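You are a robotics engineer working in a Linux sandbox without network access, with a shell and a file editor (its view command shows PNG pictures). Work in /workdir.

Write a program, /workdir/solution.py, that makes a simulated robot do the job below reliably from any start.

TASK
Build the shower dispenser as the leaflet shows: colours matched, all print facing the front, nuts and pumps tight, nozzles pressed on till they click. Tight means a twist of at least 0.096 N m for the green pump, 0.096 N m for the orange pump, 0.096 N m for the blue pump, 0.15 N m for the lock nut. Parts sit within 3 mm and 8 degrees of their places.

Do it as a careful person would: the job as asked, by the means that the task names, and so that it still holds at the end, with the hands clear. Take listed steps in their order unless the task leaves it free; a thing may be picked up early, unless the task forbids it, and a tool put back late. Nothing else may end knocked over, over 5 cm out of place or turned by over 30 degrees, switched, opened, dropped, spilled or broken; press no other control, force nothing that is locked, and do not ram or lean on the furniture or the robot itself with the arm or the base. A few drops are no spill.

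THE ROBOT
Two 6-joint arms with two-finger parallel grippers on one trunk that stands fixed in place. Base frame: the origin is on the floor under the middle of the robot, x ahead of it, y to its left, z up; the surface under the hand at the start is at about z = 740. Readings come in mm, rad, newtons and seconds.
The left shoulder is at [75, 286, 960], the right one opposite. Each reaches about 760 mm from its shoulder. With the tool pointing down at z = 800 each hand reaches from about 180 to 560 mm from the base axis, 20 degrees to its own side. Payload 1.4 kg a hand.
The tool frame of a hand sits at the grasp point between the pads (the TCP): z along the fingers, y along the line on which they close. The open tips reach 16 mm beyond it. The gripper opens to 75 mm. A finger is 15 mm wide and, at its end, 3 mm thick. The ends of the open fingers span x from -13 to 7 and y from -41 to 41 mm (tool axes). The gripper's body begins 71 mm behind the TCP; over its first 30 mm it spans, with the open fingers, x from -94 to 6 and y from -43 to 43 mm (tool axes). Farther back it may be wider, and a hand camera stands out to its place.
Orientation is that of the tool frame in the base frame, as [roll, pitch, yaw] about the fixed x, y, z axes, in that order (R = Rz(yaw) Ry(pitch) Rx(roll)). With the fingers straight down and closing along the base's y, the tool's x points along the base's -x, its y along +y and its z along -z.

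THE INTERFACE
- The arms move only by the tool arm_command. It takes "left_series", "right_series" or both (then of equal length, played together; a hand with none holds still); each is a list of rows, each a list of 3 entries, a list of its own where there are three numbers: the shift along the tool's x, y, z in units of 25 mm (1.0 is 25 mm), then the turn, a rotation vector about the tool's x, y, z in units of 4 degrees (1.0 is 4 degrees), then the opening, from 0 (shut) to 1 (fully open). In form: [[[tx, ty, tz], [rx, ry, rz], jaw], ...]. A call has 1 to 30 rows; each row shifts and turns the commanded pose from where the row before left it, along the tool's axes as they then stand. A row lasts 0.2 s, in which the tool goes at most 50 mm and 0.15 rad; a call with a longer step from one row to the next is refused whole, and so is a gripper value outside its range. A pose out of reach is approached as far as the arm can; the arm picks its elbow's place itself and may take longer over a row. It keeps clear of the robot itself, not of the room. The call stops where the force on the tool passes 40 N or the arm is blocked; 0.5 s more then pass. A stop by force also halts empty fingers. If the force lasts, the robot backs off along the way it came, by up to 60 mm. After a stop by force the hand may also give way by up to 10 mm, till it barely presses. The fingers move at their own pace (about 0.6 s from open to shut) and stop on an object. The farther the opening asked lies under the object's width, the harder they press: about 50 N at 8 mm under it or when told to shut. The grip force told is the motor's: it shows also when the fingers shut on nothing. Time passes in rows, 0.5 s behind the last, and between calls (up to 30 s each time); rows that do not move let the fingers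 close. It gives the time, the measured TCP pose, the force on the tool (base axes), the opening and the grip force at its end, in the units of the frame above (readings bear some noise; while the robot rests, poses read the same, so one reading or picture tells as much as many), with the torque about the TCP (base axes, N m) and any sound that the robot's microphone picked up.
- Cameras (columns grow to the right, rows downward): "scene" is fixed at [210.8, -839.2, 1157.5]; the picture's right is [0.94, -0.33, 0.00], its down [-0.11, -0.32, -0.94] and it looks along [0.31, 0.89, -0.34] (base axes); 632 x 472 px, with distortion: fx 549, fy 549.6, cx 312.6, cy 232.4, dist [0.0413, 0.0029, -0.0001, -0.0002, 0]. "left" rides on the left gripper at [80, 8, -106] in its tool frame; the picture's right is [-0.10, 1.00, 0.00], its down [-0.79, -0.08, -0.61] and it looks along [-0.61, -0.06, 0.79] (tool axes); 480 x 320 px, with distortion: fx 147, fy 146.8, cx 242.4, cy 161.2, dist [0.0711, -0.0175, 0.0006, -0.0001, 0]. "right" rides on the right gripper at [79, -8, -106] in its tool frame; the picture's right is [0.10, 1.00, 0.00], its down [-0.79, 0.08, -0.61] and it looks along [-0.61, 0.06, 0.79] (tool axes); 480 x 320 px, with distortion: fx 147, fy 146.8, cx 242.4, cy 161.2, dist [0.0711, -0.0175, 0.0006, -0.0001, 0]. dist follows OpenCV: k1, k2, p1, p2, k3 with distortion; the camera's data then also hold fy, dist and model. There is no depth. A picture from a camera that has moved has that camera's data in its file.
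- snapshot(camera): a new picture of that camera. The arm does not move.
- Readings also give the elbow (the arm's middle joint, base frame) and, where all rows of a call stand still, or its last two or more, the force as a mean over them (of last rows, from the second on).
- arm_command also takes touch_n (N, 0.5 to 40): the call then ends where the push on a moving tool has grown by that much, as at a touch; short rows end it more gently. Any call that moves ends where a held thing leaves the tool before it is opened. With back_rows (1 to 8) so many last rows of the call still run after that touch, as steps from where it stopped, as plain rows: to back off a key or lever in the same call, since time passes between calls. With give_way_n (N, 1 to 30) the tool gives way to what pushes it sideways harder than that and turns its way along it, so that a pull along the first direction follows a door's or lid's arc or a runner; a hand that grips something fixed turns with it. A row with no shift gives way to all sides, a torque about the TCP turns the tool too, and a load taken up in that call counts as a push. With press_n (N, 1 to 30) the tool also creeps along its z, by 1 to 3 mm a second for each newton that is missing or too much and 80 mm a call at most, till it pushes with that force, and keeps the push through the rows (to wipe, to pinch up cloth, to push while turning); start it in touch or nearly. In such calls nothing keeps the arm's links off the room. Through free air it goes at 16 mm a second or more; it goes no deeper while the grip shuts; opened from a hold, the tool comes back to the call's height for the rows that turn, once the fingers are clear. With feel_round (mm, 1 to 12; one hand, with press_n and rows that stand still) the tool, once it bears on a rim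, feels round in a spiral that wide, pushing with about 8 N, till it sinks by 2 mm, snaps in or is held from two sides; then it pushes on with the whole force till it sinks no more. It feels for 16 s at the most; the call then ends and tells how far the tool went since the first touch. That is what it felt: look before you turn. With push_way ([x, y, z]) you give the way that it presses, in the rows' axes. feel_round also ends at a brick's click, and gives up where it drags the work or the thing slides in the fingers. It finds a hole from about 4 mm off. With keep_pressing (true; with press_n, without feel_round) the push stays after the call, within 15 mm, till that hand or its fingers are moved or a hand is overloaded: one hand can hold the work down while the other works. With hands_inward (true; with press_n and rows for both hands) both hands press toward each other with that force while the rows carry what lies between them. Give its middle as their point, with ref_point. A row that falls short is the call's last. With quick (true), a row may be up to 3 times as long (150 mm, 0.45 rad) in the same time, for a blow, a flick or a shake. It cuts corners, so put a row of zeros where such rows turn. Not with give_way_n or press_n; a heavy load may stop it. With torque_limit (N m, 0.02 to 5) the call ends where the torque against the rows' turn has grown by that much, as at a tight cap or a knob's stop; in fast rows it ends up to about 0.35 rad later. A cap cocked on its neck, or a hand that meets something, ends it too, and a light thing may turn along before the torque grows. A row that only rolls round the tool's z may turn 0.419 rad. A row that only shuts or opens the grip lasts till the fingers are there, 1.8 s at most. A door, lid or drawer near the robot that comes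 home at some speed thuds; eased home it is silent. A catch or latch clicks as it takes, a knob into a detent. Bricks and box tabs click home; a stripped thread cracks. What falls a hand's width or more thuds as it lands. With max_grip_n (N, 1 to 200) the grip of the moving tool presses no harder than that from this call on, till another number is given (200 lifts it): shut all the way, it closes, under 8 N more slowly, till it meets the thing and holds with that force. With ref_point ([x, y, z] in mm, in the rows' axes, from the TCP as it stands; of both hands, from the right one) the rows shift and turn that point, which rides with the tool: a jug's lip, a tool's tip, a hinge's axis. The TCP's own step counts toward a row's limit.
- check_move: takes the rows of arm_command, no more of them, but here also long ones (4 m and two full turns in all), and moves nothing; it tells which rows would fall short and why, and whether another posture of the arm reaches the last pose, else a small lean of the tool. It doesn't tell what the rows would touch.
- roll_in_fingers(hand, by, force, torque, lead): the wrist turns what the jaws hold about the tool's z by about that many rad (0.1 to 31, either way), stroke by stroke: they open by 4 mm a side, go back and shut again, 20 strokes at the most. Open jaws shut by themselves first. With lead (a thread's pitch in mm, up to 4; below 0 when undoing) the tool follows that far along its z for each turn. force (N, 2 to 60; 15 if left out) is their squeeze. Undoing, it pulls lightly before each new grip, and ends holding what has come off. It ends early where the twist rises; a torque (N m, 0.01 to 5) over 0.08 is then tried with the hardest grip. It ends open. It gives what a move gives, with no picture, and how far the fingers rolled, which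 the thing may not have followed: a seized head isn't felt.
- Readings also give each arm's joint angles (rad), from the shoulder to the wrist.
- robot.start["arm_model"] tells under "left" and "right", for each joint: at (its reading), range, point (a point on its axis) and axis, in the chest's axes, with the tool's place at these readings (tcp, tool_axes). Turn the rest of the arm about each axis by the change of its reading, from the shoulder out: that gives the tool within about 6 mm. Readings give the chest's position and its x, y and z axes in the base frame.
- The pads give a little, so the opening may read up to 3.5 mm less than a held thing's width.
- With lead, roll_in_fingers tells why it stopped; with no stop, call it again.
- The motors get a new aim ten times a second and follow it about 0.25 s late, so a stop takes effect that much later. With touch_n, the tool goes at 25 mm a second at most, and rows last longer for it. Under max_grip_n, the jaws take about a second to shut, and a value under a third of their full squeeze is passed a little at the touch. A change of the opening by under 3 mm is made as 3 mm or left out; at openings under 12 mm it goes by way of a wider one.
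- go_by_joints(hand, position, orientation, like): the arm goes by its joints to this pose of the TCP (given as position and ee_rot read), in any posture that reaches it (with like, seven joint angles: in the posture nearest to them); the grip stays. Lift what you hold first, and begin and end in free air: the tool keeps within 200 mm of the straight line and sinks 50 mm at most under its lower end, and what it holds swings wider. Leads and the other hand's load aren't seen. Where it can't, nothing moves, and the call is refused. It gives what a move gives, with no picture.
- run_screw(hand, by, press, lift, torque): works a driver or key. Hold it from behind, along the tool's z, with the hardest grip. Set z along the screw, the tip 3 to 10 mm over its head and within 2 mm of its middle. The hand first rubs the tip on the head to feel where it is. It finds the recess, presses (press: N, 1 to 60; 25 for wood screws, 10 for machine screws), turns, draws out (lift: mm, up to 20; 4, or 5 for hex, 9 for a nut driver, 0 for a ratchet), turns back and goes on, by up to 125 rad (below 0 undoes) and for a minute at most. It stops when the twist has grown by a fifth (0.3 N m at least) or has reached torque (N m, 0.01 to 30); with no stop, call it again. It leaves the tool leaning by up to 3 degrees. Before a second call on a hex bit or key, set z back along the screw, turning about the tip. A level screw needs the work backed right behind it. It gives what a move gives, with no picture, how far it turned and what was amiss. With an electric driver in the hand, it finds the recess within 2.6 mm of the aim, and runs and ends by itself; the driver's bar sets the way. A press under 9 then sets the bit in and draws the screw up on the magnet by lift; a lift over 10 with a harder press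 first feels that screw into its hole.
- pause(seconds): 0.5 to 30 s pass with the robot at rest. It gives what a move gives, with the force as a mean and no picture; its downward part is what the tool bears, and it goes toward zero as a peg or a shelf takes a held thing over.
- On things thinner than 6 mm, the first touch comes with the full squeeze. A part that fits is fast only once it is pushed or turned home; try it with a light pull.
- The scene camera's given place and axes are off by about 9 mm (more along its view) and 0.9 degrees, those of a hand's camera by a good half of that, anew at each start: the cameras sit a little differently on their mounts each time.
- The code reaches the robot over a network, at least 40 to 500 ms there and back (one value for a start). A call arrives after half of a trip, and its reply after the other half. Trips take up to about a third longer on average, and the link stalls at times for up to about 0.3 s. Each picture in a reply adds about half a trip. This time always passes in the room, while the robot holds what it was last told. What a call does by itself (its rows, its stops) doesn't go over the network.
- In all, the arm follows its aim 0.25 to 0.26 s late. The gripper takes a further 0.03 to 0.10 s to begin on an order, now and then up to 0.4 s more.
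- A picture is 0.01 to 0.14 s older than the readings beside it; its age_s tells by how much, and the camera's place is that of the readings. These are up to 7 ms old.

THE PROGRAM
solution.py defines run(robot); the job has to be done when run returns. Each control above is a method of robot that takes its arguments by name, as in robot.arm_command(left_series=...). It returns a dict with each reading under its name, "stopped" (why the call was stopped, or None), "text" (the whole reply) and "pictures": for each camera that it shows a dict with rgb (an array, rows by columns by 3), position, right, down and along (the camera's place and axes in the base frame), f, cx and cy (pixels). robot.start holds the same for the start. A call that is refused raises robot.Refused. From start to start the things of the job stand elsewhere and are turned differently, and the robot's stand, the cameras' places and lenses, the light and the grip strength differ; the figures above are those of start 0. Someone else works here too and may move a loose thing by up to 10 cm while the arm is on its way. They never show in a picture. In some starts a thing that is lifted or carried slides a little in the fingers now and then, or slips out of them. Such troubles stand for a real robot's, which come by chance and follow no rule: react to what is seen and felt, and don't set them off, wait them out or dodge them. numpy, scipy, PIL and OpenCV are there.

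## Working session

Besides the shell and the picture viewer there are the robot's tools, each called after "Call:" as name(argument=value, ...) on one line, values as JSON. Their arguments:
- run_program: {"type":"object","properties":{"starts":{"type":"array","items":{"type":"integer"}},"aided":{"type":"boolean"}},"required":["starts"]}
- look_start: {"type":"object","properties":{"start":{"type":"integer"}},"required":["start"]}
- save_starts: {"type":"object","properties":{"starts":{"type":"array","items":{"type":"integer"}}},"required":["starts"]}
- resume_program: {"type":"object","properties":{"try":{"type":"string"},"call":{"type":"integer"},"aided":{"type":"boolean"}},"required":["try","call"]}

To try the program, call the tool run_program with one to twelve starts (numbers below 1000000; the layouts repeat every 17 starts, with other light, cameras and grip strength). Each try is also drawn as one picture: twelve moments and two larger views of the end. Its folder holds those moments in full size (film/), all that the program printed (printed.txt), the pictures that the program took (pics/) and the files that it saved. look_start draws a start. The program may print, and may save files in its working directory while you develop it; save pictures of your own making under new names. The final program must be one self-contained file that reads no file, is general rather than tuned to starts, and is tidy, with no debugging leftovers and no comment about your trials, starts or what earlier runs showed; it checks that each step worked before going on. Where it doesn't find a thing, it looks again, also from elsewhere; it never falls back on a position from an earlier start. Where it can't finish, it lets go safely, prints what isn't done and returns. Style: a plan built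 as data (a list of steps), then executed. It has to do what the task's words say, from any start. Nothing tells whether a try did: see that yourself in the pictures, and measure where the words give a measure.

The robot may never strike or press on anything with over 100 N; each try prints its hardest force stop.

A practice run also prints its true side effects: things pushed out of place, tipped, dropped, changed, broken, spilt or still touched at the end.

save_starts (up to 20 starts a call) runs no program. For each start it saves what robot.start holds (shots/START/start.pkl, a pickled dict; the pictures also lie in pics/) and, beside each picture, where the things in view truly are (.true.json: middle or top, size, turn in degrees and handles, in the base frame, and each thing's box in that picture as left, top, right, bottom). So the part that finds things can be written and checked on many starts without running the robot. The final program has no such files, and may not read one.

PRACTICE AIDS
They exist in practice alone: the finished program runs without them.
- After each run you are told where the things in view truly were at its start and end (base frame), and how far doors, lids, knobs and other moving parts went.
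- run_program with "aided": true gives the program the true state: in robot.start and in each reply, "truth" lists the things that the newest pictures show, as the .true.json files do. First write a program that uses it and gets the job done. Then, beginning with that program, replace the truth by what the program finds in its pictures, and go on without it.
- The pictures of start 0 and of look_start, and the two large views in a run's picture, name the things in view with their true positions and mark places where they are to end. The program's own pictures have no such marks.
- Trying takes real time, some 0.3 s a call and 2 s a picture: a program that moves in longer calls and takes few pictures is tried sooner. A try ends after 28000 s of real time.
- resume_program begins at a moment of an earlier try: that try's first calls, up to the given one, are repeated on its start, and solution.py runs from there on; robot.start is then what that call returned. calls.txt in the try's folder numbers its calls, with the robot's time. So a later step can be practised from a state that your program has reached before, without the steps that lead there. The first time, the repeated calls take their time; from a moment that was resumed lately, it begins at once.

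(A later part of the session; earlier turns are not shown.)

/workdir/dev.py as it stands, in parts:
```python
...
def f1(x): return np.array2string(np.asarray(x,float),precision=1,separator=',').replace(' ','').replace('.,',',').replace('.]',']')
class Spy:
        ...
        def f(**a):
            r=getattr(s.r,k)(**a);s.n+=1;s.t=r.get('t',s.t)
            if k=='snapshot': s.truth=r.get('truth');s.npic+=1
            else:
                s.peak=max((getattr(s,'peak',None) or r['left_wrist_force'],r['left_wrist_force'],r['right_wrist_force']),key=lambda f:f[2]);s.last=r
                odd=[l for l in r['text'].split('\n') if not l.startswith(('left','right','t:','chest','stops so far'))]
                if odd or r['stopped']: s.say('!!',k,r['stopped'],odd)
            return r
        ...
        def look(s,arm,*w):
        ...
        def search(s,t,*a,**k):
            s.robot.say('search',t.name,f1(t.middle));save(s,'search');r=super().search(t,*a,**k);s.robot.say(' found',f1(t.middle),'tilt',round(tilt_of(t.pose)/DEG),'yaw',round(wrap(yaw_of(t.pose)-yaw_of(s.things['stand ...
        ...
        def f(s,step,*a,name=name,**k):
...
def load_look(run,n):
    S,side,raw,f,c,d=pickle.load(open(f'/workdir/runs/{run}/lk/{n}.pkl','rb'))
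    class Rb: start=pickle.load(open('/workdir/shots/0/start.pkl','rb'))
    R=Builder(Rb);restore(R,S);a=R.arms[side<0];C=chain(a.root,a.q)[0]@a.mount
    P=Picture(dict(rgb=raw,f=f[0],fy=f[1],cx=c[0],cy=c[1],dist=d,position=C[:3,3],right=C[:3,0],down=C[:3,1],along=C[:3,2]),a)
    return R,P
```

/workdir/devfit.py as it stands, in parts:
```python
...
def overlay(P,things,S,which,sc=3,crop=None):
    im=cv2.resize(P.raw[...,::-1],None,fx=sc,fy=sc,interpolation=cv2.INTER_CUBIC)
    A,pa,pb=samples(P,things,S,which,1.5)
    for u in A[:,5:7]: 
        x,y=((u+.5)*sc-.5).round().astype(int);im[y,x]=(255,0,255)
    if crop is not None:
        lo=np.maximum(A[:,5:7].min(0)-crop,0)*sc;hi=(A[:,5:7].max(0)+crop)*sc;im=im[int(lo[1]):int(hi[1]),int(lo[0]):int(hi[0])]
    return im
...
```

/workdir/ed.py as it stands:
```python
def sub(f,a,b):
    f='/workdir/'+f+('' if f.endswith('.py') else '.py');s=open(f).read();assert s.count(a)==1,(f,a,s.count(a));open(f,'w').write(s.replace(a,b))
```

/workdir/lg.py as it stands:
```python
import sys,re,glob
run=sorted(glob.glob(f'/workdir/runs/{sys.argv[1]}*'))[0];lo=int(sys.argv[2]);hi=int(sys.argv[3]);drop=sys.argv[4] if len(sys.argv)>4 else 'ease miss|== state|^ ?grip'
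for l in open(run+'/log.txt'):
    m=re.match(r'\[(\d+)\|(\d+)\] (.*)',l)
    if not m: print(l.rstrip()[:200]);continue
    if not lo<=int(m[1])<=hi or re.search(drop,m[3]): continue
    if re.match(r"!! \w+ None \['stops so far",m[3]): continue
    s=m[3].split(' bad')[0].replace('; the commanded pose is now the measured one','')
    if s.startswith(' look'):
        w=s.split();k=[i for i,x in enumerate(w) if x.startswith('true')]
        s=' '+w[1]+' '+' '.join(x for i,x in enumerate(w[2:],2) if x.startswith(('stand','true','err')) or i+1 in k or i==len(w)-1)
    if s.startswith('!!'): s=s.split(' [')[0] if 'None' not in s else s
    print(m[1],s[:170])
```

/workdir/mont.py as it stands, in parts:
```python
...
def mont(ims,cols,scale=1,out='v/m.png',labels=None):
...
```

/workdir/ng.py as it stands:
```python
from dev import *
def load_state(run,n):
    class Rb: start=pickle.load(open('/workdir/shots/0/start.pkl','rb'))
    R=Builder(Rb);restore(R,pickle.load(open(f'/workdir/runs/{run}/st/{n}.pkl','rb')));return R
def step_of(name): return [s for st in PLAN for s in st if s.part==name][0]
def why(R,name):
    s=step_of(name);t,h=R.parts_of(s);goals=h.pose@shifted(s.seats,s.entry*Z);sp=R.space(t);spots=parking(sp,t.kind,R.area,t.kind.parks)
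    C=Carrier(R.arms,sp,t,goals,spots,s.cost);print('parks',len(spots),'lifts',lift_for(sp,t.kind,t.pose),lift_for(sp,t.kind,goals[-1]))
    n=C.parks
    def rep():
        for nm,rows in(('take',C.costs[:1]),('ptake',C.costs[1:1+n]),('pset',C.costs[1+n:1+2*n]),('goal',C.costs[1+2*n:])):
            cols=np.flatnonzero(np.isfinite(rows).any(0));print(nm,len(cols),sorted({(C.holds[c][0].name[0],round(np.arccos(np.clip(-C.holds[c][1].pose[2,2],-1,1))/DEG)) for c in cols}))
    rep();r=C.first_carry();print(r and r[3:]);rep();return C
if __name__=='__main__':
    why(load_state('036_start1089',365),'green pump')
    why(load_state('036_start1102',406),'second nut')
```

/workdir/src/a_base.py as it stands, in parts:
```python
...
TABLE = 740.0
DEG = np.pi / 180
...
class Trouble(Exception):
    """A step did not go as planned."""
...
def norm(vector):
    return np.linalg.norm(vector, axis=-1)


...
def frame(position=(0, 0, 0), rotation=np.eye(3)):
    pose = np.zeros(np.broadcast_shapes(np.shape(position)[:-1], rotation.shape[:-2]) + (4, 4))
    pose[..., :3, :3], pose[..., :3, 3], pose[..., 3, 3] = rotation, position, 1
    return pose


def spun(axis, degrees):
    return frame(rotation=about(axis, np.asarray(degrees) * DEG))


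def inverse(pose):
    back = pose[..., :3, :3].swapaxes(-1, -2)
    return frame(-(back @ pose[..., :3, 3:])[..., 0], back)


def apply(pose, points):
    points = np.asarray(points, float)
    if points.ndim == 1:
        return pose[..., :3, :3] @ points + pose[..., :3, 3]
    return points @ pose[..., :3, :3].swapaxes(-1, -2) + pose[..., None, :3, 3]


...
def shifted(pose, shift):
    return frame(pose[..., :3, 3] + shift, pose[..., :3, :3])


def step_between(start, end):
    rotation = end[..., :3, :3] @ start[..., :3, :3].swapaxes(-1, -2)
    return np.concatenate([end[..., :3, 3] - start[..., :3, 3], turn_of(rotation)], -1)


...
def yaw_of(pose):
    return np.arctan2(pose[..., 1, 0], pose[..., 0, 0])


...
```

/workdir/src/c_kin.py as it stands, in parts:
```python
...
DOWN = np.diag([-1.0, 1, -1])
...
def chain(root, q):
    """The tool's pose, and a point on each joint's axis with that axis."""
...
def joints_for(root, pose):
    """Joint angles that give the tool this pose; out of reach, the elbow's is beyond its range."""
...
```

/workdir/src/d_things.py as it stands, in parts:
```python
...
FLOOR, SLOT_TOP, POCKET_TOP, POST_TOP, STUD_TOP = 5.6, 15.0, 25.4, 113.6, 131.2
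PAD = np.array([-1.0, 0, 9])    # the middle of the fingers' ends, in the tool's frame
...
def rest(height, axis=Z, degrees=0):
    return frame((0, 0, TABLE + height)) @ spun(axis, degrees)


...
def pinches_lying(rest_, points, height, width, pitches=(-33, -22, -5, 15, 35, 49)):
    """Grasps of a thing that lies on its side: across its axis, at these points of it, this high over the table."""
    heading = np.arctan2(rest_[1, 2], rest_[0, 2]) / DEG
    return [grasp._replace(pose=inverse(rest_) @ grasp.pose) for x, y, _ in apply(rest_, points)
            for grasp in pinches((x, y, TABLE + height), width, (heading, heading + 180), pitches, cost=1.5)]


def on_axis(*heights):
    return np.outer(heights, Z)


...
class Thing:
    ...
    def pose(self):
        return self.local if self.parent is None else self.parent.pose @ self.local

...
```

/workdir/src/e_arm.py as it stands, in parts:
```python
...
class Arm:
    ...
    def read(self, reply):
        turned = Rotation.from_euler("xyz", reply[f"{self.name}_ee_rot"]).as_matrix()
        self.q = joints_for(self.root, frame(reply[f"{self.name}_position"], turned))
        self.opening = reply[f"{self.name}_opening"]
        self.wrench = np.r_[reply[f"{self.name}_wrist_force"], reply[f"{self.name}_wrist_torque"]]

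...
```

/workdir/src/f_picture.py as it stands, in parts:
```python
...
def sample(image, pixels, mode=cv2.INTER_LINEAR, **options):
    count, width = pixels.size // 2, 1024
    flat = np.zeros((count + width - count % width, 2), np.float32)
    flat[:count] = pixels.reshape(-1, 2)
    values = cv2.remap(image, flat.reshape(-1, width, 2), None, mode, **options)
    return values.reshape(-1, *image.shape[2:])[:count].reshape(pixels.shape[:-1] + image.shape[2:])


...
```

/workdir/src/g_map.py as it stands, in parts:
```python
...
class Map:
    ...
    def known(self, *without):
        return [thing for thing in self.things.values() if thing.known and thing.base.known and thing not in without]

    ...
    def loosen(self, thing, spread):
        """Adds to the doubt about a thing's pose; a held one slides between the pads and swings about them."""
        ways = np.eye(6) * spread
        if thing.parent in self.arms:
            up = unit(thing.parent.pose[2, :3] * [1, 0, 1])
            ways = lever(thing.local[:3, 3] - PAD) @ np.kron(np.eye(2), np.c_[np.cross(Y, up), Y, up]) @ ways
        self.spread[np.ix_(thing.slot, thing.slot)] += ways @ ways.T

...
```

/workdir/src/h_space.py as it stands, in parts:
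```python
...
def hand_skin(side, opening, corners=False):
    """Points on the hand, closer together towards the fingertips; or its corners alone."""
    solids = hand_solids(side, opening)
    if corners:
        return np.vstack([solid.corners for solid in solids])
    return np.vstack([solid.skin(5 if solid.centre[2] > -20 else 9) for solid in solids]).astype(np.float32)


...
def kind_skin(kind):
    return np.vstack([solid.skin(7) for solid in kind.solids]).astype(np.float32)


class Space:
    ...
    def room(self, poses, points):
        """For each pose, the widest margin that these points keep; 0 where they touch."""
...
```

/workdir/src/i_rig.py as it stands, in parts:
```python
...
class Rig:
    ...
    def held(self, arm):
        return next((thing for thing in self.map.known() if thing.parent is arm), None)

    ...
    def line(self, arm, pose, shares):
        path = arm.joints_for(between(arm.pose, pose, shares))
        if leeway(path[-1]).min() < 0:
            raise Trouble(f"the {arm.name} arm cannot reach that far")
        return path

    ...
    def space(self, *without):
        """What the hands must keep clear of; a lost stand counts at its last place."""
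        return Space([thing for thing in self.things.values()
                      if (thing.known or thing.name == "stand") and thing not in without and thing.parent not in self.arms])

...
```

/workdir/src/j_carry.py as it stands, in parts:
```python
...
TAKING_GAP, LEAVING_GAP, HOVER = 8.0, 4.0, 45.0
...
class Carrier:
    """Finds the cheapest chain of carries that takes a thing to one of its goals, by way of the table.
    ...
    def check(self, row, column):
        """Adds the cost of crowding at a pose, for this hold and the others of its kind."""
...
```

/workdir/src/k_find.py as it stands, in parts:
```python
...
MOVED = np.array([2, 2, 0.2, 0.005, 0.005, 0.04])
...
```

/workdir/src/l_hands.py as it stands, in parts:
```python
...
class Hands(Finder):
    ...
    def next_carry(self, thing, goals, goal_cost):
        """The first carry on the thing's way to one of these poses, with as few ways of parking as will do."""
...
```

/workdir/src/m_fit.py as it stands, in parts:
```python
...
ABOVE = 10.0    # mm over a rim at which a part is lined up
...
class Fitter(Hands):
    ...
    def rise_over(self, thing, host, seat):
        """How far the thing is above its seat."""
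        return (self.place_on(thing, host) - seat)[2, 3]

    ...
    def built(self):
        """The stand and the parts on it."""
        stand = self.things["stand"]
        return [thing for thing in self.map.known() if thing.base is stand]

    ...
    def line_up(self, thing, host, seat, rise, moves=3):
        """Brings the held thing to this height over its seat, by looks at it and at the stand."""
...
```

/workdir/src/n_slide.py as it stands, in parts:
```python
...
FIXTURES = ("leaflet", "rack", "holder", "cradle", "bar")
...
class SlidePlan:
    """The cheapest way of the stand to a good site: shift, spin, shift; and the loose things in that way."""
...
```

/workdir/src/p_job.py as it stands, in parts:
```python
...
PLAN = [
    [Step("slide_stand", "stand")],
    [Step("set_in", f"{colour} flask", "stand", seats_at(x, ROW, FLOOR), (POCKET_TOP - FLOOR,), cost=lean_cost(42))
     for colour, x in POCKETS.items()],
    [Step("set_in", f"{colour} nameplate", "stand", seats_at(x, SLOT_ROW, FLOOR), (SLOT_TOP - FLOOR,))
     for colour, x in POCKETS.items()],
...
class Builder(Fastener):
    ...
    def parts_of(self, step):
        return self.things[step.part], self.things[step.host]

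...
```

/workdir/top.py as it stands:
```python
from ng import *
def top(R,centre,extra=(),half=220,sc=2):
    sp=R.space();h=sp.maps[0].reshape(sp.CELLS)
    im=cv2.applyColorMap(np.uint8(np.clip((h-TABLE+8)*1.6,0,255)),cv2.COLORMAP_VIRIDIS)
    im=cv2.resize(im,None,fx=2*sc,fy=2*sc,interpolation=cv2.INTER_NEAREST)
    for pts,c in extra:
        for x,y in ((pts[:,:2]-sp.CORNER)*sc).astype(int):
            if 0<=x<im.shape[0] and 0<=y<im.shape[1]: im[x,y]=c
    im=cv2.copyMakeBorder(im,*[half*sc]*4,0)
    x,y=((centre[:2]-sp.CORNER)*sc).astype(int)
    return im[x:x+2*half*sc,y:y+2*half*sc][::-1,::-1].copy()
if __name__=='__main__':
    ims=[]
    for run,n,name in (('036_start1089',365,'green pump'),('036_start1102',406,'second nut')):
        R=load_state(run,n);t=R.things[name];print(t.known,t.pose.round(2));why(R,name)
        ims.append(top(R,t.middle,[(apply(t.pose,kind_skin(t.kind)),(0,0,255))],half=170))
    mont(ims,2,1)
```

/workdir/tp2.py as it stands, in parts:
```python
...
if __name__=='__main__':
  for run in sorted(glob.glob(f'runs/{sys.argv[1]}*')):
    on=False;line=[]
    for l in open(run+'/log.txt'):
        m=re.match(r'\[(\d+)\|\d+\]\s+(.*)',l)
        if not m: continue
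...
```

```bash
cd /workdir; cat > e29.py <<'E'
from ed import sub
sub('src/g_map','''    def read_sign(self, picture, thing):''','''    @staticmethod
    def follow_tip(picture, pump):
        """Swings a held pump about the pads to where the end of its white tube shows; edges miss a small swing."""
        swings = np.arange(-40, 41) / 2
        poses = frame(PAD) @ spun(Y, swings) @ frame(-PAD) @ pump.local
        probes = on_axis(*range(-14, 9, 2))[:, None] + 5.5 * np.outer([0, -1, 1], pump.local[1, :3])
        pixels = picture.pixels(apply(pump.parent.pose @ poses, probes.reshape(-1, 3)))
        light = sample((picture.raw * picture.gain).min(-1), pixels).reshape(len(swings), -1, 3)
        middle, beside = light[..., 0], light[..., 1:].max(-1)
        ridge = np.clip((middle - beside) / np.maximum(np.median(middle[:, 6:], 1)[:, None] - beside, 25), 0, 1)
        scores = ridge[:, 6:].mean(1) - ridge[:, :6].mean(1) - np.abs(swings) / 100
        if scores.max() > max(0.7, scores[swings == 0][0] + 0.25):
            pump.local = pump.gripped = poses[scores.argmax()]

    def read_sign(self, picture, thing):''')
sub('src/m_fit','''        built = self.built()
        self.map.loosen(built[0], MOVED / 5)
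        self.look(arm, *dict.fromkeys([*built, *wanted]))
''','''        built, load = self.built(), self.held(arm)
        self.map.loosen(built[0], MOVED / 5)
        self.look(arm, *dict.fromkeys([*built, *wanted]))
        if load and load.name.endswith("pump") and load.pose[2, 3] > TABLE + NECK_TOP + 3:
            self.map.follow_tip(self.picture, load)
''')
sub('src/m_fit','''rim + ABOVE), speed=70)
            self.line_up(''','''rim + ABOVE), speed=70)
            if self.rise_over(thing, host, seat) > rim + ABOVE + 18:
                raise Trouble(f"the {thing.name} was held up on its way down")
            self.line_up(''')
sub('src/d_things','FLOOR, SLOT_TOP, POCKET_TOP, POST_TOP, STUD_TOP = 5.6, 15.0, 25.4, 113.6, 131.2','FLOOR, SLOT_TOP, POCKET_TOP, POST_TOP, STUD_TOP, NECK_TOP = 5.6, 15.0, 25.4, 113.6, 131.2, 135.6')
sub('src/d_things','''    rests = [rest(10), rest(15.9, X, 90), rest(2.6, X, 82.2), rest(76, X, 123), turned]
''','''    rests = [rest(10), rest(15.9, X, 90), rest(2.6, X, 82.2), rest(76, X, 123), turned]
    grasps += pinches_lying(rests[1], on_axis(106), 9.0, 31.8)
''')
sub('src/n_slide','''        stand = self.things[step.part]
        for _ in range(14):
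            loose = [thing for thing in self.map.known(stand) if thing.name.endswith(("flask", "nut", "nozzle"))]
            plan = SlidePlan(stand, [thing for thing in self.map.known() if thing.name in FIXTURES], loose)
''','''        stand = self.things[step.part]
        movable = [thing for thing in self.things.values() if thing.name.endswith(("flask", "nut", "nozzle"))]
        for thing in movable:
            if not thing.known:
                with contextlib.suppress(Trouble):
                    self.search(thing)
        for _ in range(14):
            fixed = [thing for thing in self.map.known() if thing.name in FIXTURES]
            plan = SlidePlan(stand, fixed, [thing for thing in movable if thing.known])
''')
E
python3 e29.py; cat > tp3.py <<'E'
from dev import *
import glob,re
for run in sorted(glob.glob(f'runs/{sys.argv[1]}*')):
    on=False;line=[]
    for l in open(run+'/log.txt'):
        m=re.match(r'\[(\d+)\|\d+\]\s+(.*)',l)
        if not m: continue
        if m[2].startswith('take') : on='pump' in m[2];line+=['|']*on
        if m[2].startswith('STEP') and 'pump' not in m[2]: on=False
        if m[2].startswith('look') and on:
            R,P=load_look(run[5:],int(m[1]));t=R.held(P.arm)
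            if not t or t.pose[2,3]<TABLE+NECK_TOP+3: continue
            b=t.local;R.map.follow_tip(P,t);line.append(f'{step_between(b,t.local)[4]/DEG:.1f}'.replace('0.0','0'))
    print(run[-4:],*line,flush=True)
E
(python3 tp3.py 036 > tp3.txt &); python3 ng.py 2>&1 | cut -c1-150 | head -12; sleep 20; cat tp3.txt; ls runs | cut -c1-3 | uniq | tail -8
```

```text
parks 87 lifts 45.0 125.0
take 15 [('r', 52), ('r', 57), ('r', 62), ('r', 68), ('r', 72), ('r', 82), ('r', 85), ('r', 105), ('r', 125)]
ptake 50 [('l', 41), ('l', 42), ('l', 52), ('l', 55), ('l', 57), ('l', 62), ('l', 68), ('l', 72), ('l', 75), ('l', 82), ('l', 85), ('l', 95), ('l', 10
pset 72 [('l', 30), ('l', 40), ('l', 41), ('l', 42), ('l', 52), ('l', 55), ('l', 57), ('l', 62), ('l', 68), ('l', 72), ('l', 75), ('l', 82), ('l', 85)
goal 420 [('l', 30), ('l', 40), ('l', 41), ('l', 42), ('l', 52), ('l', 55), ('l', 57), ('l', 62), ('l', 68), ('l', 72), ('l', 75), ('l', 82), ('l', 85
(None, np.float64(4.727680801434047))
take 1 [('r', 105)]
ptake 50 [('l', 41), ('l', 42), ('l', 52), ('l', 55), ('l', 57), ('l', 62), ('l', 68), ('l', 72), ('l', 75), ('l', 82), ('l', 85), ('l', 95), ('l', 10
pset 72 [('l', 30), ('l', 40), ('l', 41), ('l', 42), ('l', 52), ('l', 55), ('l', 57), ('l', 62), ('l', 68), ('l', 72), ('l', 75), ('l', 82), ('l', 85)
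goal 420 [('l', 30), ('l', 40), ('l', 41), ('l', 42), ('l', 52), ('l', 55), ('l', 57), ('l', 62), ('l', 68), ('l', 72), ('l', 75), ('l', 82), ('l', 85
parks 336 lifts 45.0 45.0
take 118 [('l', 30), ('l', 40), ('l', 50), ('r', 0), ('r', 10), ('r', 15), ('r', 20), ('r', 30), ('r', 40), ('r', 50)]
1088 | 0 0 0 | 0 0 0 0 | 0 0 0 0
029
030
031
032
033
034
035
036
```

```bash
cd /workdir; timeout 400 python3 tp3.py 035; cat tp3.txt
```

```text
1072 | 0 0 0 | 0 0 0 | 0 0 0
1073 | 0 0 0 0 0 | 0 0 0 0 0 | 0 0 0 0 0
1075 | 0 0 0 | 0 0 0 | 0 0 0 0 0
1076 | 0 0 0 0 0 | 0 0 0 0 0 | 0 0 0 0
1078 | 0 0 0 0 0 | 0 0 0 0 | 0 0 0 0 0
1079 | 0 0 0 0 0 | 0 0 0 | 2.5 2.5 2.0
1080 | 0 0 0 0 0 | 0 0 0 0 | 0 0 0 0
1081 | 0 0 0 0 0 | 0 0 0 0 | 0 0 0 0
1082 | 0 0 0 0 | 0 0 0 0 0 | 0 0 0
1083 | 0 0 0 0 0 | 0 0 0 0 | 0 0 0 0 0
1084 | 0 0 0 0 | 0 0 0 0 | 0 0
1086 | 0 0 0 0 0 | 0 0 0 0 | 0 0 0 0 0
1088 | 0 0 0 | 0 0 0 0 | 0 0 0 0
1089 | 3.5 3.5 3.5 3.5 3.5 | 0 0 0 | 0 0 0 0
1091 | 0 0 0 0 0 | 0 0 0 0 | 0 0 0 0 0
1093 | 0 0 0 0 0 | 0 0 0 0 0 | 2.5 2.5 2.5
1094 | 0 0 0 0 | 0 0 0 0 0 | 0 0 0 0
1096 | 0 0 0 0 | 0 0 0 0 | 0 0 0 0
1097 | 0 0 0 0 | 0 0 0 | 0 0 0
1100 | 0 0 0 | 0 0 0 0 | 0 0 0 0
1101 | 0 0 | 0 0 0 0 0 | 0 0 0
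1102
1103 | 0 0 0 0 0 | 0 0 0 | 0 0 0 0 0
1104 | 0 0 0 0 | 0 0 0 | 0 0 0 0 0
```

```bash
cd /workdir; python3 lg.py 036_start1103 28 60 '== state' | cut -c1-170; echo; python3 lg.py 036_start1103 228 330 | cut -c1-150
```

```text
29  r 
31  r 
33  r 
33 unknown []
33 STEP stand
33 slide [501,-20.5,-86.7] -> [454,-56,-90]
33  hold right 8 of 8 to [454,-56] -90
35  r stand:.76
36  ease miss [0.7,3.2,4.4] [0.3,-0.4,-0.1] lag [-4.3,2.7,12.3,-7.1,0.3,6.8]
37  ease miss [-2.1,-0.4,-3.9] [-0.3,0.2,0.1] lag [-4.6,2.4,-9.9,6.7,2.6,3.7]
38  grip [0] -> 14.5 57.4
39  ease miss [1.9,-0.5,1.9] [0.3,-0.1,-0] lag [-0.2,-53.3,-23.8,2.9,4.3,0.8]
42  grip [31.5] -> 31.5 0.0
44  r stand:.79
44  slid est [463.2,-48.7] -90 true
44 STEP green flask
44 inspect green flask [0.3,-2,-0.9,0]
47  l gfla:.61
47  inspected [1.3,-2,-0.9,0]
47 take green flask right [225,244.7,760.4] head 159 pitch 31 w 22.9
51  r gfla:.91
52  ease miss [-0.4,0.5,4.5] [0.2,-0.3,-0.1] lag [-2.2,13,-7.8,3.4,3.7,3.6]
53  ease miss [-1.5,-1.1,-4.4] [-0.7,0.3,0.2] lag [-3,-4.7,4.9,-9.1,3.7,0.2]
54  grip [0] -> 0.0 39.6
54 TROUBLE green flask the fingers did not close on the green flask ['attempt', 'set_in', 'bring', 'fetch', 'take', 'take', 'close_on']
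54 STEP green flask
54  rebase 4 1
57  grip [9] -> 9.9 0.0
58 search green flask [276.2,212.4,781.7]
60  r 

231  l onam:.83
233  l stand:.77 onam:.92
233 slot_in orange nameplate
235  l stand:.72 onam:.83
237  l stand:.71 onam:.77
239  l stand:.74 onam:.73
240  grope 25 at [2.1,-35.7,10.5] miss [-1.6,-2.7,-1.9] [-0.1,-0.1,0]
241  grope 17 at [-0.1,-35.8,3.6] miss [-0.1,-0.1,-2] [-0.5,-0.2,-0.1]
246  l stand:.80 bfla:.89
246 STEP blue nameplate
246 inspect blue nameplate [0,0,0,0]
248  l bnam:.56
248  inspected [1.1,0,0,-1.4]
248 TROUBLE blue nameplate no grasp takes the blue nameplate to its place ['attempt', 'set_in', 'bring', 'fetch', 'next_carry']
248 STEP blue nameplate
248  rebase 6 1
251 search blue nameplate [293,148.6,758.2]
253  l 
255  l 
257  l 
259  l 
261  l 
263  l 
263  found [296,148.5,759] tilt 171 yaw 179 [-0.2,0,0,0.1] 
263 inspect blue nameplate [-0.2,0,0,0.1]
265  l bnam:.62
267  l bnam:.99
269  l bnam:.99
271  l bnam:.64
271  inspected [0.4,0.1,-0.7,-0.4]
271 take blue nameplate left [293.4,148.9,772.8] head 0 pitch 32 w 49.2
273  l bnam:.90
277  l bnam:.97
277 set_down blue nameplate [360,9.9,741.9] 0 90
279  l bnam:.82
280 !! arm_command stopped in row 8 (left hand): the held thing left the tool
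280 TROUBLE blue nameplate the blue nameplate slipped out of the fingers ['attempt', 'set_in', 'bring', 'fetch', 'set_down', 'set_down', 'ease', 'ease
280 STEP blue nameplate
280  rebase 21 0
284 search blue nameplate [364.1,-6.1,743.4]
286  l 
288  l 
290  l 
292  l 
294  l 
296  l 
296  found [360.1,-10.4,741.9] tilt 90 yaw 90 [0,-2,-2,0] 
296 inspect blue nameplate [0,-2,-2,0]
296  inspected [0,-2,-2,0]
296 take blue nameplate right [360,3.6,741.9] head 91 pitch 49 w 49.2
299  r bnam:.99
305  r bnam:.97
305 set_down blue nameplate [345,-169.1,740] 0 0
307  r bnam:.91
312  r bnam:.92
312 inspect blue nameplate [0,-2,-2,0]
314  r bnam:.98
314  inspected [0.5,-2,-2,-0.6]
314 take blue nameplate right [344.8,-170.3,768.2] head 89 pitch 57 w 49.2
316  r bnam:.99
321  r bnam:.93
321 set_down blue nameplate [360,-80.1,741.9] 180 90
322 !! arm_command stopped in row 16 (right hand): the held thing left the tool
322 TROUBLE blue nameplate the blue nameplate slipped out of the fingers ['attempt', 'set_in', 'bring', 'fetch', 'set_down', 'set_down', 'carry_over',
322 STEP blue nameplate
322  rebase 2 77
326 search blue nameplate [317.8,-126.1,799.5]
328  r 
330  r 
```

```bash
cd /workdir; python3 lg.py 036_start1103 370 392 '== state' | cut -c1-170; echo;  python3 lg.py 036_start1104 488 535 '== state' | cut -c1-150; echo; python3 lg.py 036_start1101 648 668 '== state' | cut -c1-190; echo; python3 lg.py 036_start1089 128 145 '== state' | cut -c1-190
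```

```text
370  ease miss [1.2,0,3] [0.6,-0.5,-0.1] lag [2.3,7.9,-1.5,2,-1.9,2.4]
372  grip [58] -> 58.0 0.1
374  r stand:.70 bnam:.93
374 STEP bar
374 take bar right [222.8,-102.9,750] head 90 pitch 20 w 40
376  r bar:.91
377  ease miss [-6.5,-2.9,28.1] [-0.8,0.9,0.4] lag [-9.4,115.8,29.9,-165.5,-1.5,3.5]
378  ease miss [-6.5,-3.2,27.9] [-0.8,0.9,0.4] lag [-8.5,115.8,28.8,-164.6,-1.7,2.6]
378 TROUBLE bar the fingers did not get round the bar ['attempt', 'set_in', 'bring', 'fetch', 'take', 'take', 'close_on']
378 STEP bar
378  rebase 0 29
381 search bar [222.9,-102.8,753.1]
383  r 
385  r 
387  r 
389  r 
391  r 

488  grip [39.8] -> 39.8 0.2
490  r stand:.51 bpum:.71
490 STEP green nozzle
490 take green nozzle right [446.6,-223.3,739.8] head -23 pitch 30 w 21.2
492  r gnoz:.93
494  ease miss [2.9,-0.6,1.1] [-0.1,-0.6,0.3] lag [2.2,0.5,0.8,11.3,0.8,-10]
495  ease miss [0.8,-1.8,-1.8] [0.2,-0.1,0.5] lag [8.8,-3.5,-5.1,23.9,-8.2,-20.1]
496  grip [0] -> 0.0 40.1
496 TROUBLE green nozzle the fingers did not close on the green nozzle ['attempt', 'click_on', 'bring', 'fetch', 'take', 'take', 'close_on']
496 STEP green nozzle
496  rebase 3 5
499  grip [9] -> 10.0 0.0
500 search green nozzle [431.1,-220.2,748.6]
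502  r 
504  r 
506  r 
508  r 
510  r 
512  r 
512  found [359.5,-198,748.9] tilt 0 yaw -1 [0] 
512 take green nozzle right [371.2,-198.3,740] head -16 pitch 30 w 21.2
514  r gnoz:.93
515  ease miss [14.9,4.9,26.3] [1.3,-4.5,-1.6] lag [-5.3,79.5,11.2,-16.9,24.2,26.8]
515  rebase 0 31
518  ease miss [14.9,3.8,25.4] [1.6,-4.7,-1.4] lag [1.1,80.2,2.7,-2.2,15.9,19.2]
518 TROUBLE green nozzle the fingers did not get round the green nozzle ['attempt', 'click_on', 'bring', 'fetch', 'take', 'take', 'close_on']
518 STEP green nozzle
518  rebase 0 30
521 search green nozzle [360,-198.9,748.9]
523  r 
525  r 
527  r 
529  r 
531  r 
533  r 
533  found [359.9,-198.7,748.9] tilt 0 yaw -1 [0] 
533 take green nozzle right [371.6,-199,740] head -32 pitch 30 w 21.2
535  r gnoz:.92

649  press True soft 4.2 calls 7 [0.8,-1.1,-6] [-0.2,0.1,-0.1] [-1.6,-0.1,23.1]
651  grip [29.7] -> 29.7 0.0
652 STEP blue nozzle
652 take blue nozzle right [402.2,-253.1,739.9] head 33 pitch 20 w 21.2
654  r bnoz:.97
655 !! arm_command stopped in row 5 (right hand): the force on the tool passed its limit at 40 N (the readings are from after the stop)
655 TROUBLE blue nozzle the arm was stopped: stopped in row 5 (right hand): the force on the tool passed its limit at 40 N (the readings are from after the stop) ['attempt', 
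655 STEP blue nozzle
655  rebase 0 19
658 take blue nozzle right [401.8,-253.9,739.9] head 3 pitch 40 w 21.2
660  r bnoz:.95
661  ease miss [1,0.7,1.5] [0.1,-0.4,0.1] lag [-1.6,4.3,-1.7,5.5,-0,0.8]
662  grip [0] -> 20.7 49.6
664  r bnoz:.79
666  r stand:.76 bnoz:.83
666 insert blue nozzle
667  ease miss [-0.2,0.5,-0.2] [-0.1,0.1,-0] lag [-1.7,-4,5.6,-5.7,1.2,1.7]
668  r stand:.87 bnoz:.80

128  grip [0] -> 49.1 51.6
130  r onam:.89
132  r stand:.79 onam:.78
132 slot_in orange nameplate
133  ease miss [-0,-1.1,-1] [-0.2,0.2,-0.1] lag [2.7,-3,1.8,-3.5,0.4,-0.9]
134  r stand:.78 onam:.81
135  ease miss [-0.3,-0.7,0.7] [-0.2,0,-0.1] lag [0.8,2.9,1.7,-9.8,4.8,-0.5]
136  r stand:.78 onam:.79
137 !! arm_command stopped in row 13 (right hand): the force on the tool passed its limit at 40 N (the readings are from after the stop)
137 TROUBLE orange nameplate the arm was stopped: stopped in row 13 (right hand): the force on the tool passed its limit at 40 N (the readings are from after the stop) ['atte
137 STEP orange nameplate
137  rebase 1 10
142  r stand:.77 onam:.79
142 slot_in orange nameplate
143  ease miss [-0.2,-0.9,-0.9] [-0,0.2,0] lag [3.7,-2.3,-0.3,0,-3.8,-1.7]
144  r stand:.78 onam:.79
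145  ease miss [-1.4,-0.3,0.1] [-0.2,0.2,-0.2] lag [-1.3,3.4,-1.1,-9.1,2.9,2.8]
```

```bash
cd /workdir; cat > cl.py <<'E'
from top import *
def near(run,n,name,head,pitch,rise):
    R,P=load_look(run,n);t=R.things[name];arm=P.arm
    g=min(t.kind.grasps,key=lambda g:norm(step_between(shifted(t.pose@g.pose,HOVER*Z),arm.pose)*[1,1,1,60,60,60]))
    tool=t.pose@g.pose;sk=hand_skin(arm.side,round(g.width+16));pts=apply(shifted(tool,rise*Z),sk)
    print(run,name,'tool',f1(tool[:3,3]),'room',R.space(t).room(tool[None],sk),R.space(t).room(shifted(tool,rise*Z)[None],sk))
    for o in R.map.known(t):
        op=apply(o.pose,kind_skin(o.kind));d=norm(op[:,None]-pts[::2]);k=np.unravel_index(d.argmin(),d.shape)
        if d.min()<60: print('  ',o.name,round(d.min()),'at',f1(op[k[0]]),'tool frame',f1(apply(inverse(shifted(tool,rise*Z)),op[k[0]])))
    j=chain(arm.root,arm.joints_for(shifted(tool,rise*Z)))[1];print('  joints',[f1(x) for x in j],'q',f1(arm.joints_for(tool)/DEG))
    return top(R,t.middle,[(pts,(0,0,255))],half=170,sc=2),overlay(R.map,P,sc=2,hand=False)
A=[near('036_start1104',514,'green nozzle',-16,30,26),near('036_start1101',654,'blue nozzle',33,20,17),near('036_start1103',376,'bar',90,20,28)]
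mont([a[0] for a in A]+[cv2.resize(a[1][:,140:820],(680,680)) for a in A],3,.68)
E
python3 cl.py
```

```text
036_start1104 green nozzle tool [366.7,-197.8,761.3] room [0.] [3.]
   stand 20 at [410,-150.7,865.5] tool frame [-62.5,58,-54.2]
   bar 5 at [389.7,-159.6,859.3] tool frame [-45,43.3,-57.2]
   second nut 14 at [404.8,-155.3,866.3] tool frame [-59.8,52,-56.7]
   blue flask 41 at [388.2,-121.8,844.7] tool frame [-26.5,78.9,-50.9]
   blue nameplate 45 at [368.7,-126.9,773.1] tool frame [24,68.2,2.6]
   blue pump 46 at [402.3,-116.1,869.8] tool frame [-49.3,88.6,-66.8]
  joints ['[59.9,-300.1,960]', '[78.3,-292.2,960]', '[141.8,-265,1214.8]', '[292.8,-200.1,1023.5]', '[321.4,-187.9,956.3]', '[321.4,-187.9,956.3]'] q [23.2,20.6,49.4,-94.8,-18.7,-40.3]
036_start1101 blue nozzle tool [398.4,-256.1,761.3] room [1.] [3.]
   stand 55 at [467.5,-145.5,853.3] tool frame [-136.5,55.6,-29.9]
   bar 39 at [451,-153.2,853.3] tool frame [-119.6,58,-36.1]
   second nut 52 at [462.9,-145.9,859.1] tool frame [-134.7,57.7,-36.8]
   rack 2 at [434.1,-280.5,847.6] tool frame [-39.6,-39.9,-59.3]
  joints ['[59.9,-299.8,960.1]', '[79.8,-297.8,960.1]', '[172,-288.3,1207.3]', '[343.5,-270.7,1023.1]', '[372.7,-267.7,955.2]', '[372.7,-267.7,955.2]'] q [5.9,23.7,41,-88.1,9.7,22.9]
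036_start1103 bar tool [222.9,-106.8,765] room [6.] [6.]
   cradle 39 at [216.3,-104.3,743.4] tool frame [14.6,6.6,47.5]
  joints ['[59.9,-300,960.1]', '[73.6,-285.5,960.1]', '[98.7,-258.9,1221.6]', '[215.7,-134.8,1035.8]', '[228,-121.8,964]', '[228,-121.8,964]'] q [46.7,14.1,55.3,-83.4,14.3,40.9]
```

View /workdir/v/m.png

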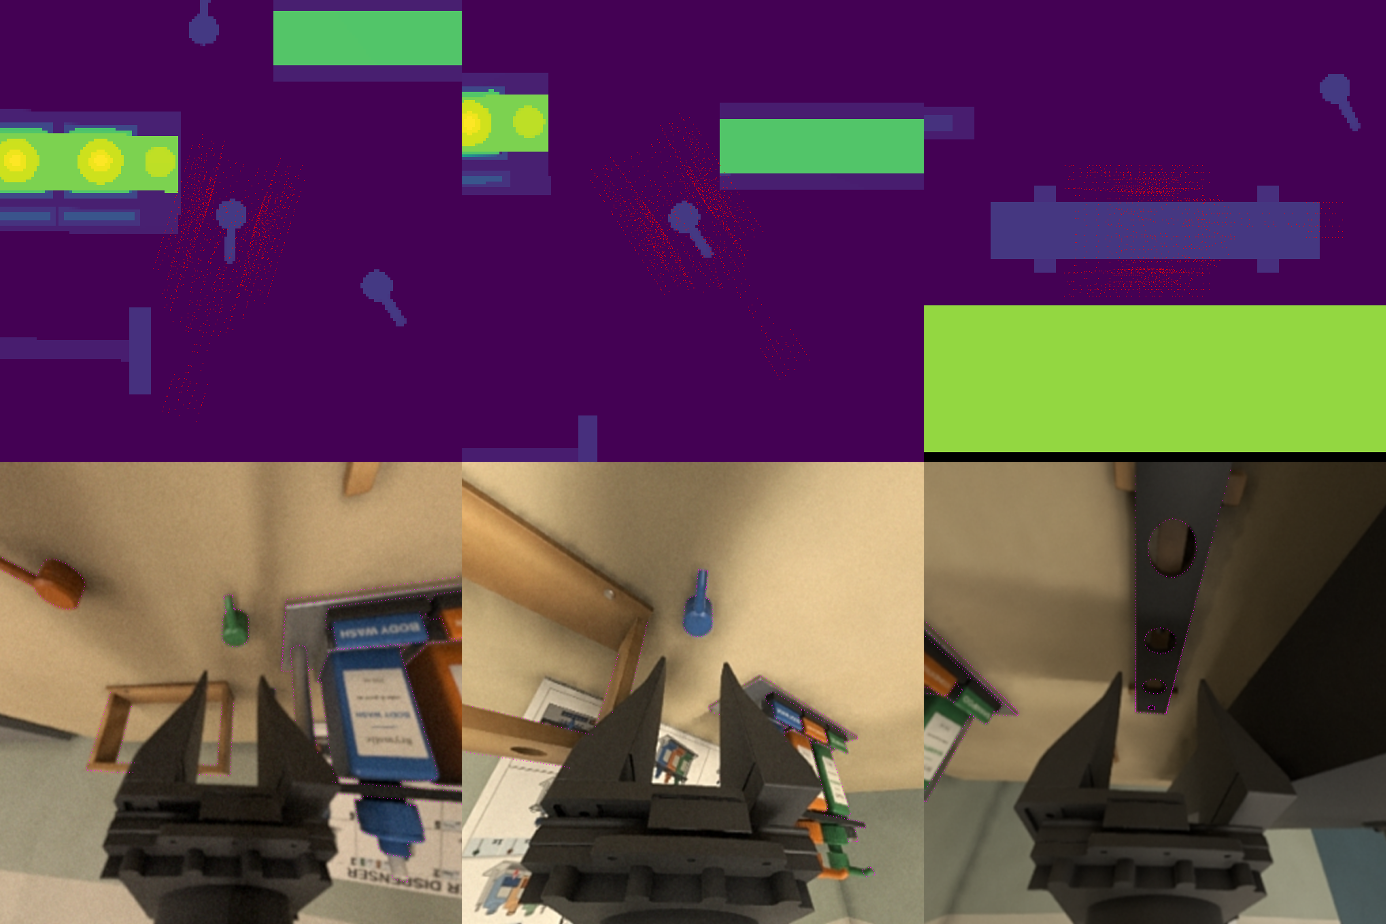

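```bash
cd /workdir; cat > cr.py <<'E'
from ng import *
import glob,re,lib,sys
G=Carrier.check.__globals__;old=G['crowding'];oc=Carrier.check
def new(room): return np.select([room >= 10, room >= 6, room >= 3, room >= 1], [0, 0.3, 1.6, 7], np.inf)
def chk(self,row,col):
    G['crowding']=new if row==0 and MODE else old;oc(self,row,col)
Carrier.check=chk
def desc(R,t,c):
    T=t.pose@c.grasp.pose;room=R.space(t).room(T[None],hand_skin(c.arm.side,round(c.grasp.width+16)))[0]
    return f"{c.arm.name[0]} h{round(yaw_of(T@frame(rotation=DOWN))/DEG)} p{round(np.arccos(-T[2,2])/DEG)} w{c.grasp.width} room{room:.0f} {'goal' if c.goal is not None else 'park'} {c.cost:.1f}",room
for run in sorted(glob.glob('runs/036_*'))[int(sys.argv[1])::2]:
    L=open(run+'/log.txt').read().split('\n');sts=sorted(int(f[:-4]) for f in os.listdir(run+'/st'))
    for s in [s for st in PLAN[1:] for s in st]:
        ns=[int(re.match(r'\[(\d+)',l)[1]) for l in L if l.endswith('STEP '+s.part)]
        if not ns: continue
        R=load_state(run[5:],max(x for x in sts if x<=ns[0]));t,h=R.parts_of(s)
        if not t.known: continue
        goals=h.pose@shifted(s.seats,s.entry*Z)
        try:
            MODE=0;a,room=desc(R,t,R.next_carry(t,goals,s.cost))
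            if room<6: MODE=1;print(run[-4:],s.part,a,'->',desc(R,t,R.next_carry(t,goals,s.cost))[0],flush=True)
        except NoGrasp: print(run[-4:],s.part,'nograsp')
E
(timeout 400 python3 cr.py 0 > cr0.txt 2>&1 &); timeout 400 python3 cr.py 1; sleep 5; cat cr0.txt
```

```text
1089 green nameplate r h0 p50 w49.2 room3 goal 2.2 -> r h0 p50 w49.2 room3 goal 3.0
1089 orange nameplate r h1 p45 w49.2 room3 goal 3.4 -> r h1 p45 w49.2 room3 goal 4.2
1089 blue nameplate r h0 p45 w49.2 room3 goal 2.8 -> r h0 p45 w49.2 room3 goal 3.6
1089 green pump r h-19 p30 w31.8 room3 goal 2.2 -> r h-19 p30 w31.8 room3 goal 3.0
1089 orange pump r h-2 p30 w31.8 room3 goal 2.0 -> r h-2 p30 w31.8 room3 goal 2.8
1089 blue pump r h-16 p30 w31.8 room3 goal 2.1 -> r h-16 p30 w31.8 room3 goal 2.9
1093 green nameplate l h0 p50 w49.2 room3 goal 2.0 -> l h0 p50 w49.2 room3 goal 2.8
1093 orange nameplate l h0 p45 w49.2 room3 goal 2.6 -> l h0 p45 w49.2 room3 goal 3.4
1093 blue nameplate l h0 p45 w49.2 room3 goal 2.8 -> l h0 p45 w49.2 room3 goal 3.6
1093 green pump r h-15 p40 w31.8 room3 goal 2.7 -> r h-15 p40 w31.8 room3 goal 3.5
1093 orange pump r h0 p40 w31.8 room3 goal 2.5 -> r h0 p40 w31.8 room3 goal 3.3
1093 blue pump r h-2 p30 w31.8 room3 goal 2.4 -> r h-2 p30 w31.8 room3 goal 3.2
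1093 green nozzle r h-19 p30 w21.2 room3 goal 6.6 -> r h-4 p30 w21.2 room6 goal 6.9
1096 green nameplate l h-1 p50 w49.2 room3 goal 1.8 -> l h-1 p50 w49.2 room3 goal 2.6
1096 orange nameplate l h-1 p45 w49.2 room3 goal 2.5 -> l h-1 p45 w49.2 room3 goal 3.3
1096 blue nameplate l h-1 p45 w49.2 room3 goal 2.6 -> l h-1 p45 w49.2 room3 goal 3.4
1096 green pump r h3 p52 w31.8 room3 goal 3.4 -> r h3 p52 w31.8 room3 goal 4.2
1096 orange pump r h7 p52 w31.8 room3 goal 3.3 -> r h7 p52 w31.8 room3 goal 4.1
1096 blue pump r h0 p40 w31.8 room3 goal 2.9 -> r h0 p40 w31.8 room3 goal 3.7
1096 blue nozzle r h3 p30 w21.2 room3 goal 9.7 -> l h-12 p30 w21.2 room6 goal 10.4
1100 green nameplate l h0 p50 w49.2 room3 goal 2.1 -> l h0 p50 w49.2 room3 goal 2.9
1100 orange nameplate l h0 p45 w49.2 room3 goal 2.7 -> l h0 p45 w49.2 room3 goal 3.5
1100 blue nameplate l h0 p50 w49.2 room3 goal 3.0 -> l h0 p50 w49.2 room3 goal 3.8
1100 green pump r h-15 p40 w31.8 room3 goal 3.0 -> r h-15 p40 w31.8 room3 goal 3.8
1100 orange pump r h3 p40 w31.8 room3 goal 2.8 -> r h3 p40 w31.8 room3 goal 3.6
1100 blue pump r h-6 p40 w31.8 room3 goal 2.7 -> r h-6 p40 w31.8 room3 goal 3.5
1100 blue nozzle r h-47 p20 w21.2 room3 goal 3.2 -> r h-2 p20 w21.2 room6 goal 3.4
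1102 blue nameplate l h0 p45 w49.2 room3 goal 3.0 -> l h0 p45 w49.2 room3 goal 3.8
1104 green nameplate l h0 p50 w49.2 room3 goal 2.1 -> l h0 p50 w49.2 room3 goal 2.9
1104 orange nameplate l h0 p45 w49.2 room3 goal 3.1 -> l h0 p45 w49.2 room3 goal 3.9
1104 blue nameplate l h0 p45 w49.2 room3 goal 3.1 -> l h0 p45 w49.2 room3 goal 3.9
1104 green pump r h-10 p20 w31.8 room3 goal 3.2 -> r h-10 p20 w31.8 room3 goal 4.0
1104 orange pump r h4 p30 w31.8 room3 goal 2.1 -> r h4 p30 w31.8 room3 goal 2.9
1104 blue pump r h-3 p30 w31.8 room3 goal 2.0 -> r h-3 p30 w31.8 room3 goal 2.8
1104 green nozzle r h-23 p30 w21.2 room1 goal 7.7 -> r h-8 p40 w21.2 room6 goal 10.6
1088 green nameplate l h0 p50 w49.2 room3 goal 2.0 -> l h0 p50 w49.2 room3 goal 2.8
1088 blue nameplate l h0 p45 w49.2 room3 goal 2.8 -> l h0 p45 w49.2 room3 goal 3.6
1088 green pump r h-8 p40 w31.8 room3 goal 2.7 -> r h-8 p40 w31.8 room3 goal 3.5
1088 orange pump r h0 p30 w31.8 room3 goal 2.4 -> r h0 p30 w31.8 room3 goal 3.2
1088 blue pump r h4 p30 w31.8 room3 goal 2.3 -> r h4 p30 w31.8 room3 goal 3.1
1088 green nozzle r h-16 p30 w21.2 room3 goal 8.9 -> r h-1 p30 w21.2 room6 goal 9.7
1088 orange nozzle r h-69 p20 w21.2 room3 goal 4.2 -> r h-69 p20 w21.2 room3 goal 5.0
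1091 green nameplate l h0 p50 w49.2 room3 goal 2.3 -> l h0 p50 w49.2 room3 goal 3.1
1091 green pump r h-14 p30 w31.8 room3 goal 2.5 -> r h-14 p30 w31.8 room3 goal 3.3
1091 orange pump r h-10 p30 w31.8 room3 goal 2.3 -> r h-10 p30 w31.8 room3 goal 3.1
1091 blue pump r h-6 p30 w31.8 room3 goal 2.3 -> r h-6 p30 w31.8 room3 goal 3.1
1091 blue nozzle r h-26 p40 w21.2 room1 goal 7.7 -> r h-26 p50 w21.2 room10 goal 7.8
1094 green nameplate l h0 p50 w49.2 room3 goal 2.0 -> l h0 p50 w49.2 room3 goal 2.8
1094 green pump r h-11 p40 w31.8 room3 goal 2.8 -> r h-11 p40 w31.8 room3 goal 3.6
1094 orange pump r h7 p40 w31.8 room3 goal 2.6 -> r h7 p40 w31.8 room3 goal 3.4
1094 blue pump r h-4 p30 w31.8 room3 goal 2.5 -> r h-4 p30 w31.8 room3 goal 3.3
1094 orange nozzle r h-16 p40 w21.2 room3 goal 8.4 -> r h-16 p40 w21.2 room3 goal 9.2
1094 blue nozzle r h-30 p30 w21.2 room3 goal 4.3 -> r h-30 p30 w21.2 room3 goal 5.1
1097 green nameplate l h0 p50 w49.2 room3 goal 2.5 -> l h0 p50 w49.2 room3 goal 3.3
1097 orange nameplate l h0 p45 w49.2 room3 goal 2.5 -> l h0 p45 w49.2 room3 goal 3.3
1097 blue nameplate l h0 p45 w49.2 room3 goal 2.9 -> l h0 p45 w49.2 room3 goal 3.7
1097 green pump r h2 p52 w31.8 room3 goal 3.0 -> r h2 p52 w31.8 room3 goal 3.8
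1097 orange pump r h23 p40 w31.8 room3 goal 2.7 -> r h23 p40 w31.8 room3 goal 3.5
1097 blue pump r h6 p30 w31.8 room3 goal 2.5 -> r h6 p30 w31.8 room3 goal 3.3
1101 green nameplate l h0 p10 w49.2 room3 park 3.1 -> l h0 p10 w49.2 room3 park 3.9
1101 orange nameplate l h0 p10 w49.2 room3 park 3.6 -> l h0 p10 w49.2 room3 park 4.4
1101 blue nameplate l h-90 p20 w3.8 room3 park 3.7 -> l h-90 p20 w3.8 room3 park 4.5
1101 green pump r h-23 p40 w31.8 room3 goal 2.5 -> r h-23 p40 w31.8 room3 goal 3.3
1101 orange pump r h2 p30 w31.8 room3 goal 2.2 -> r h2 p30 w31.8 room3 goal 3.0
1101 blue pump r h-15 p30 w31.8 room3 goal 2.1 -> r h-15 p30 w31.8 room3 goal 2.9
1101 blue nozzle r h33 p20 w21.2 room1 goal 6.1 -> r h3 p40 w21.2 room3 goal 9.7
```

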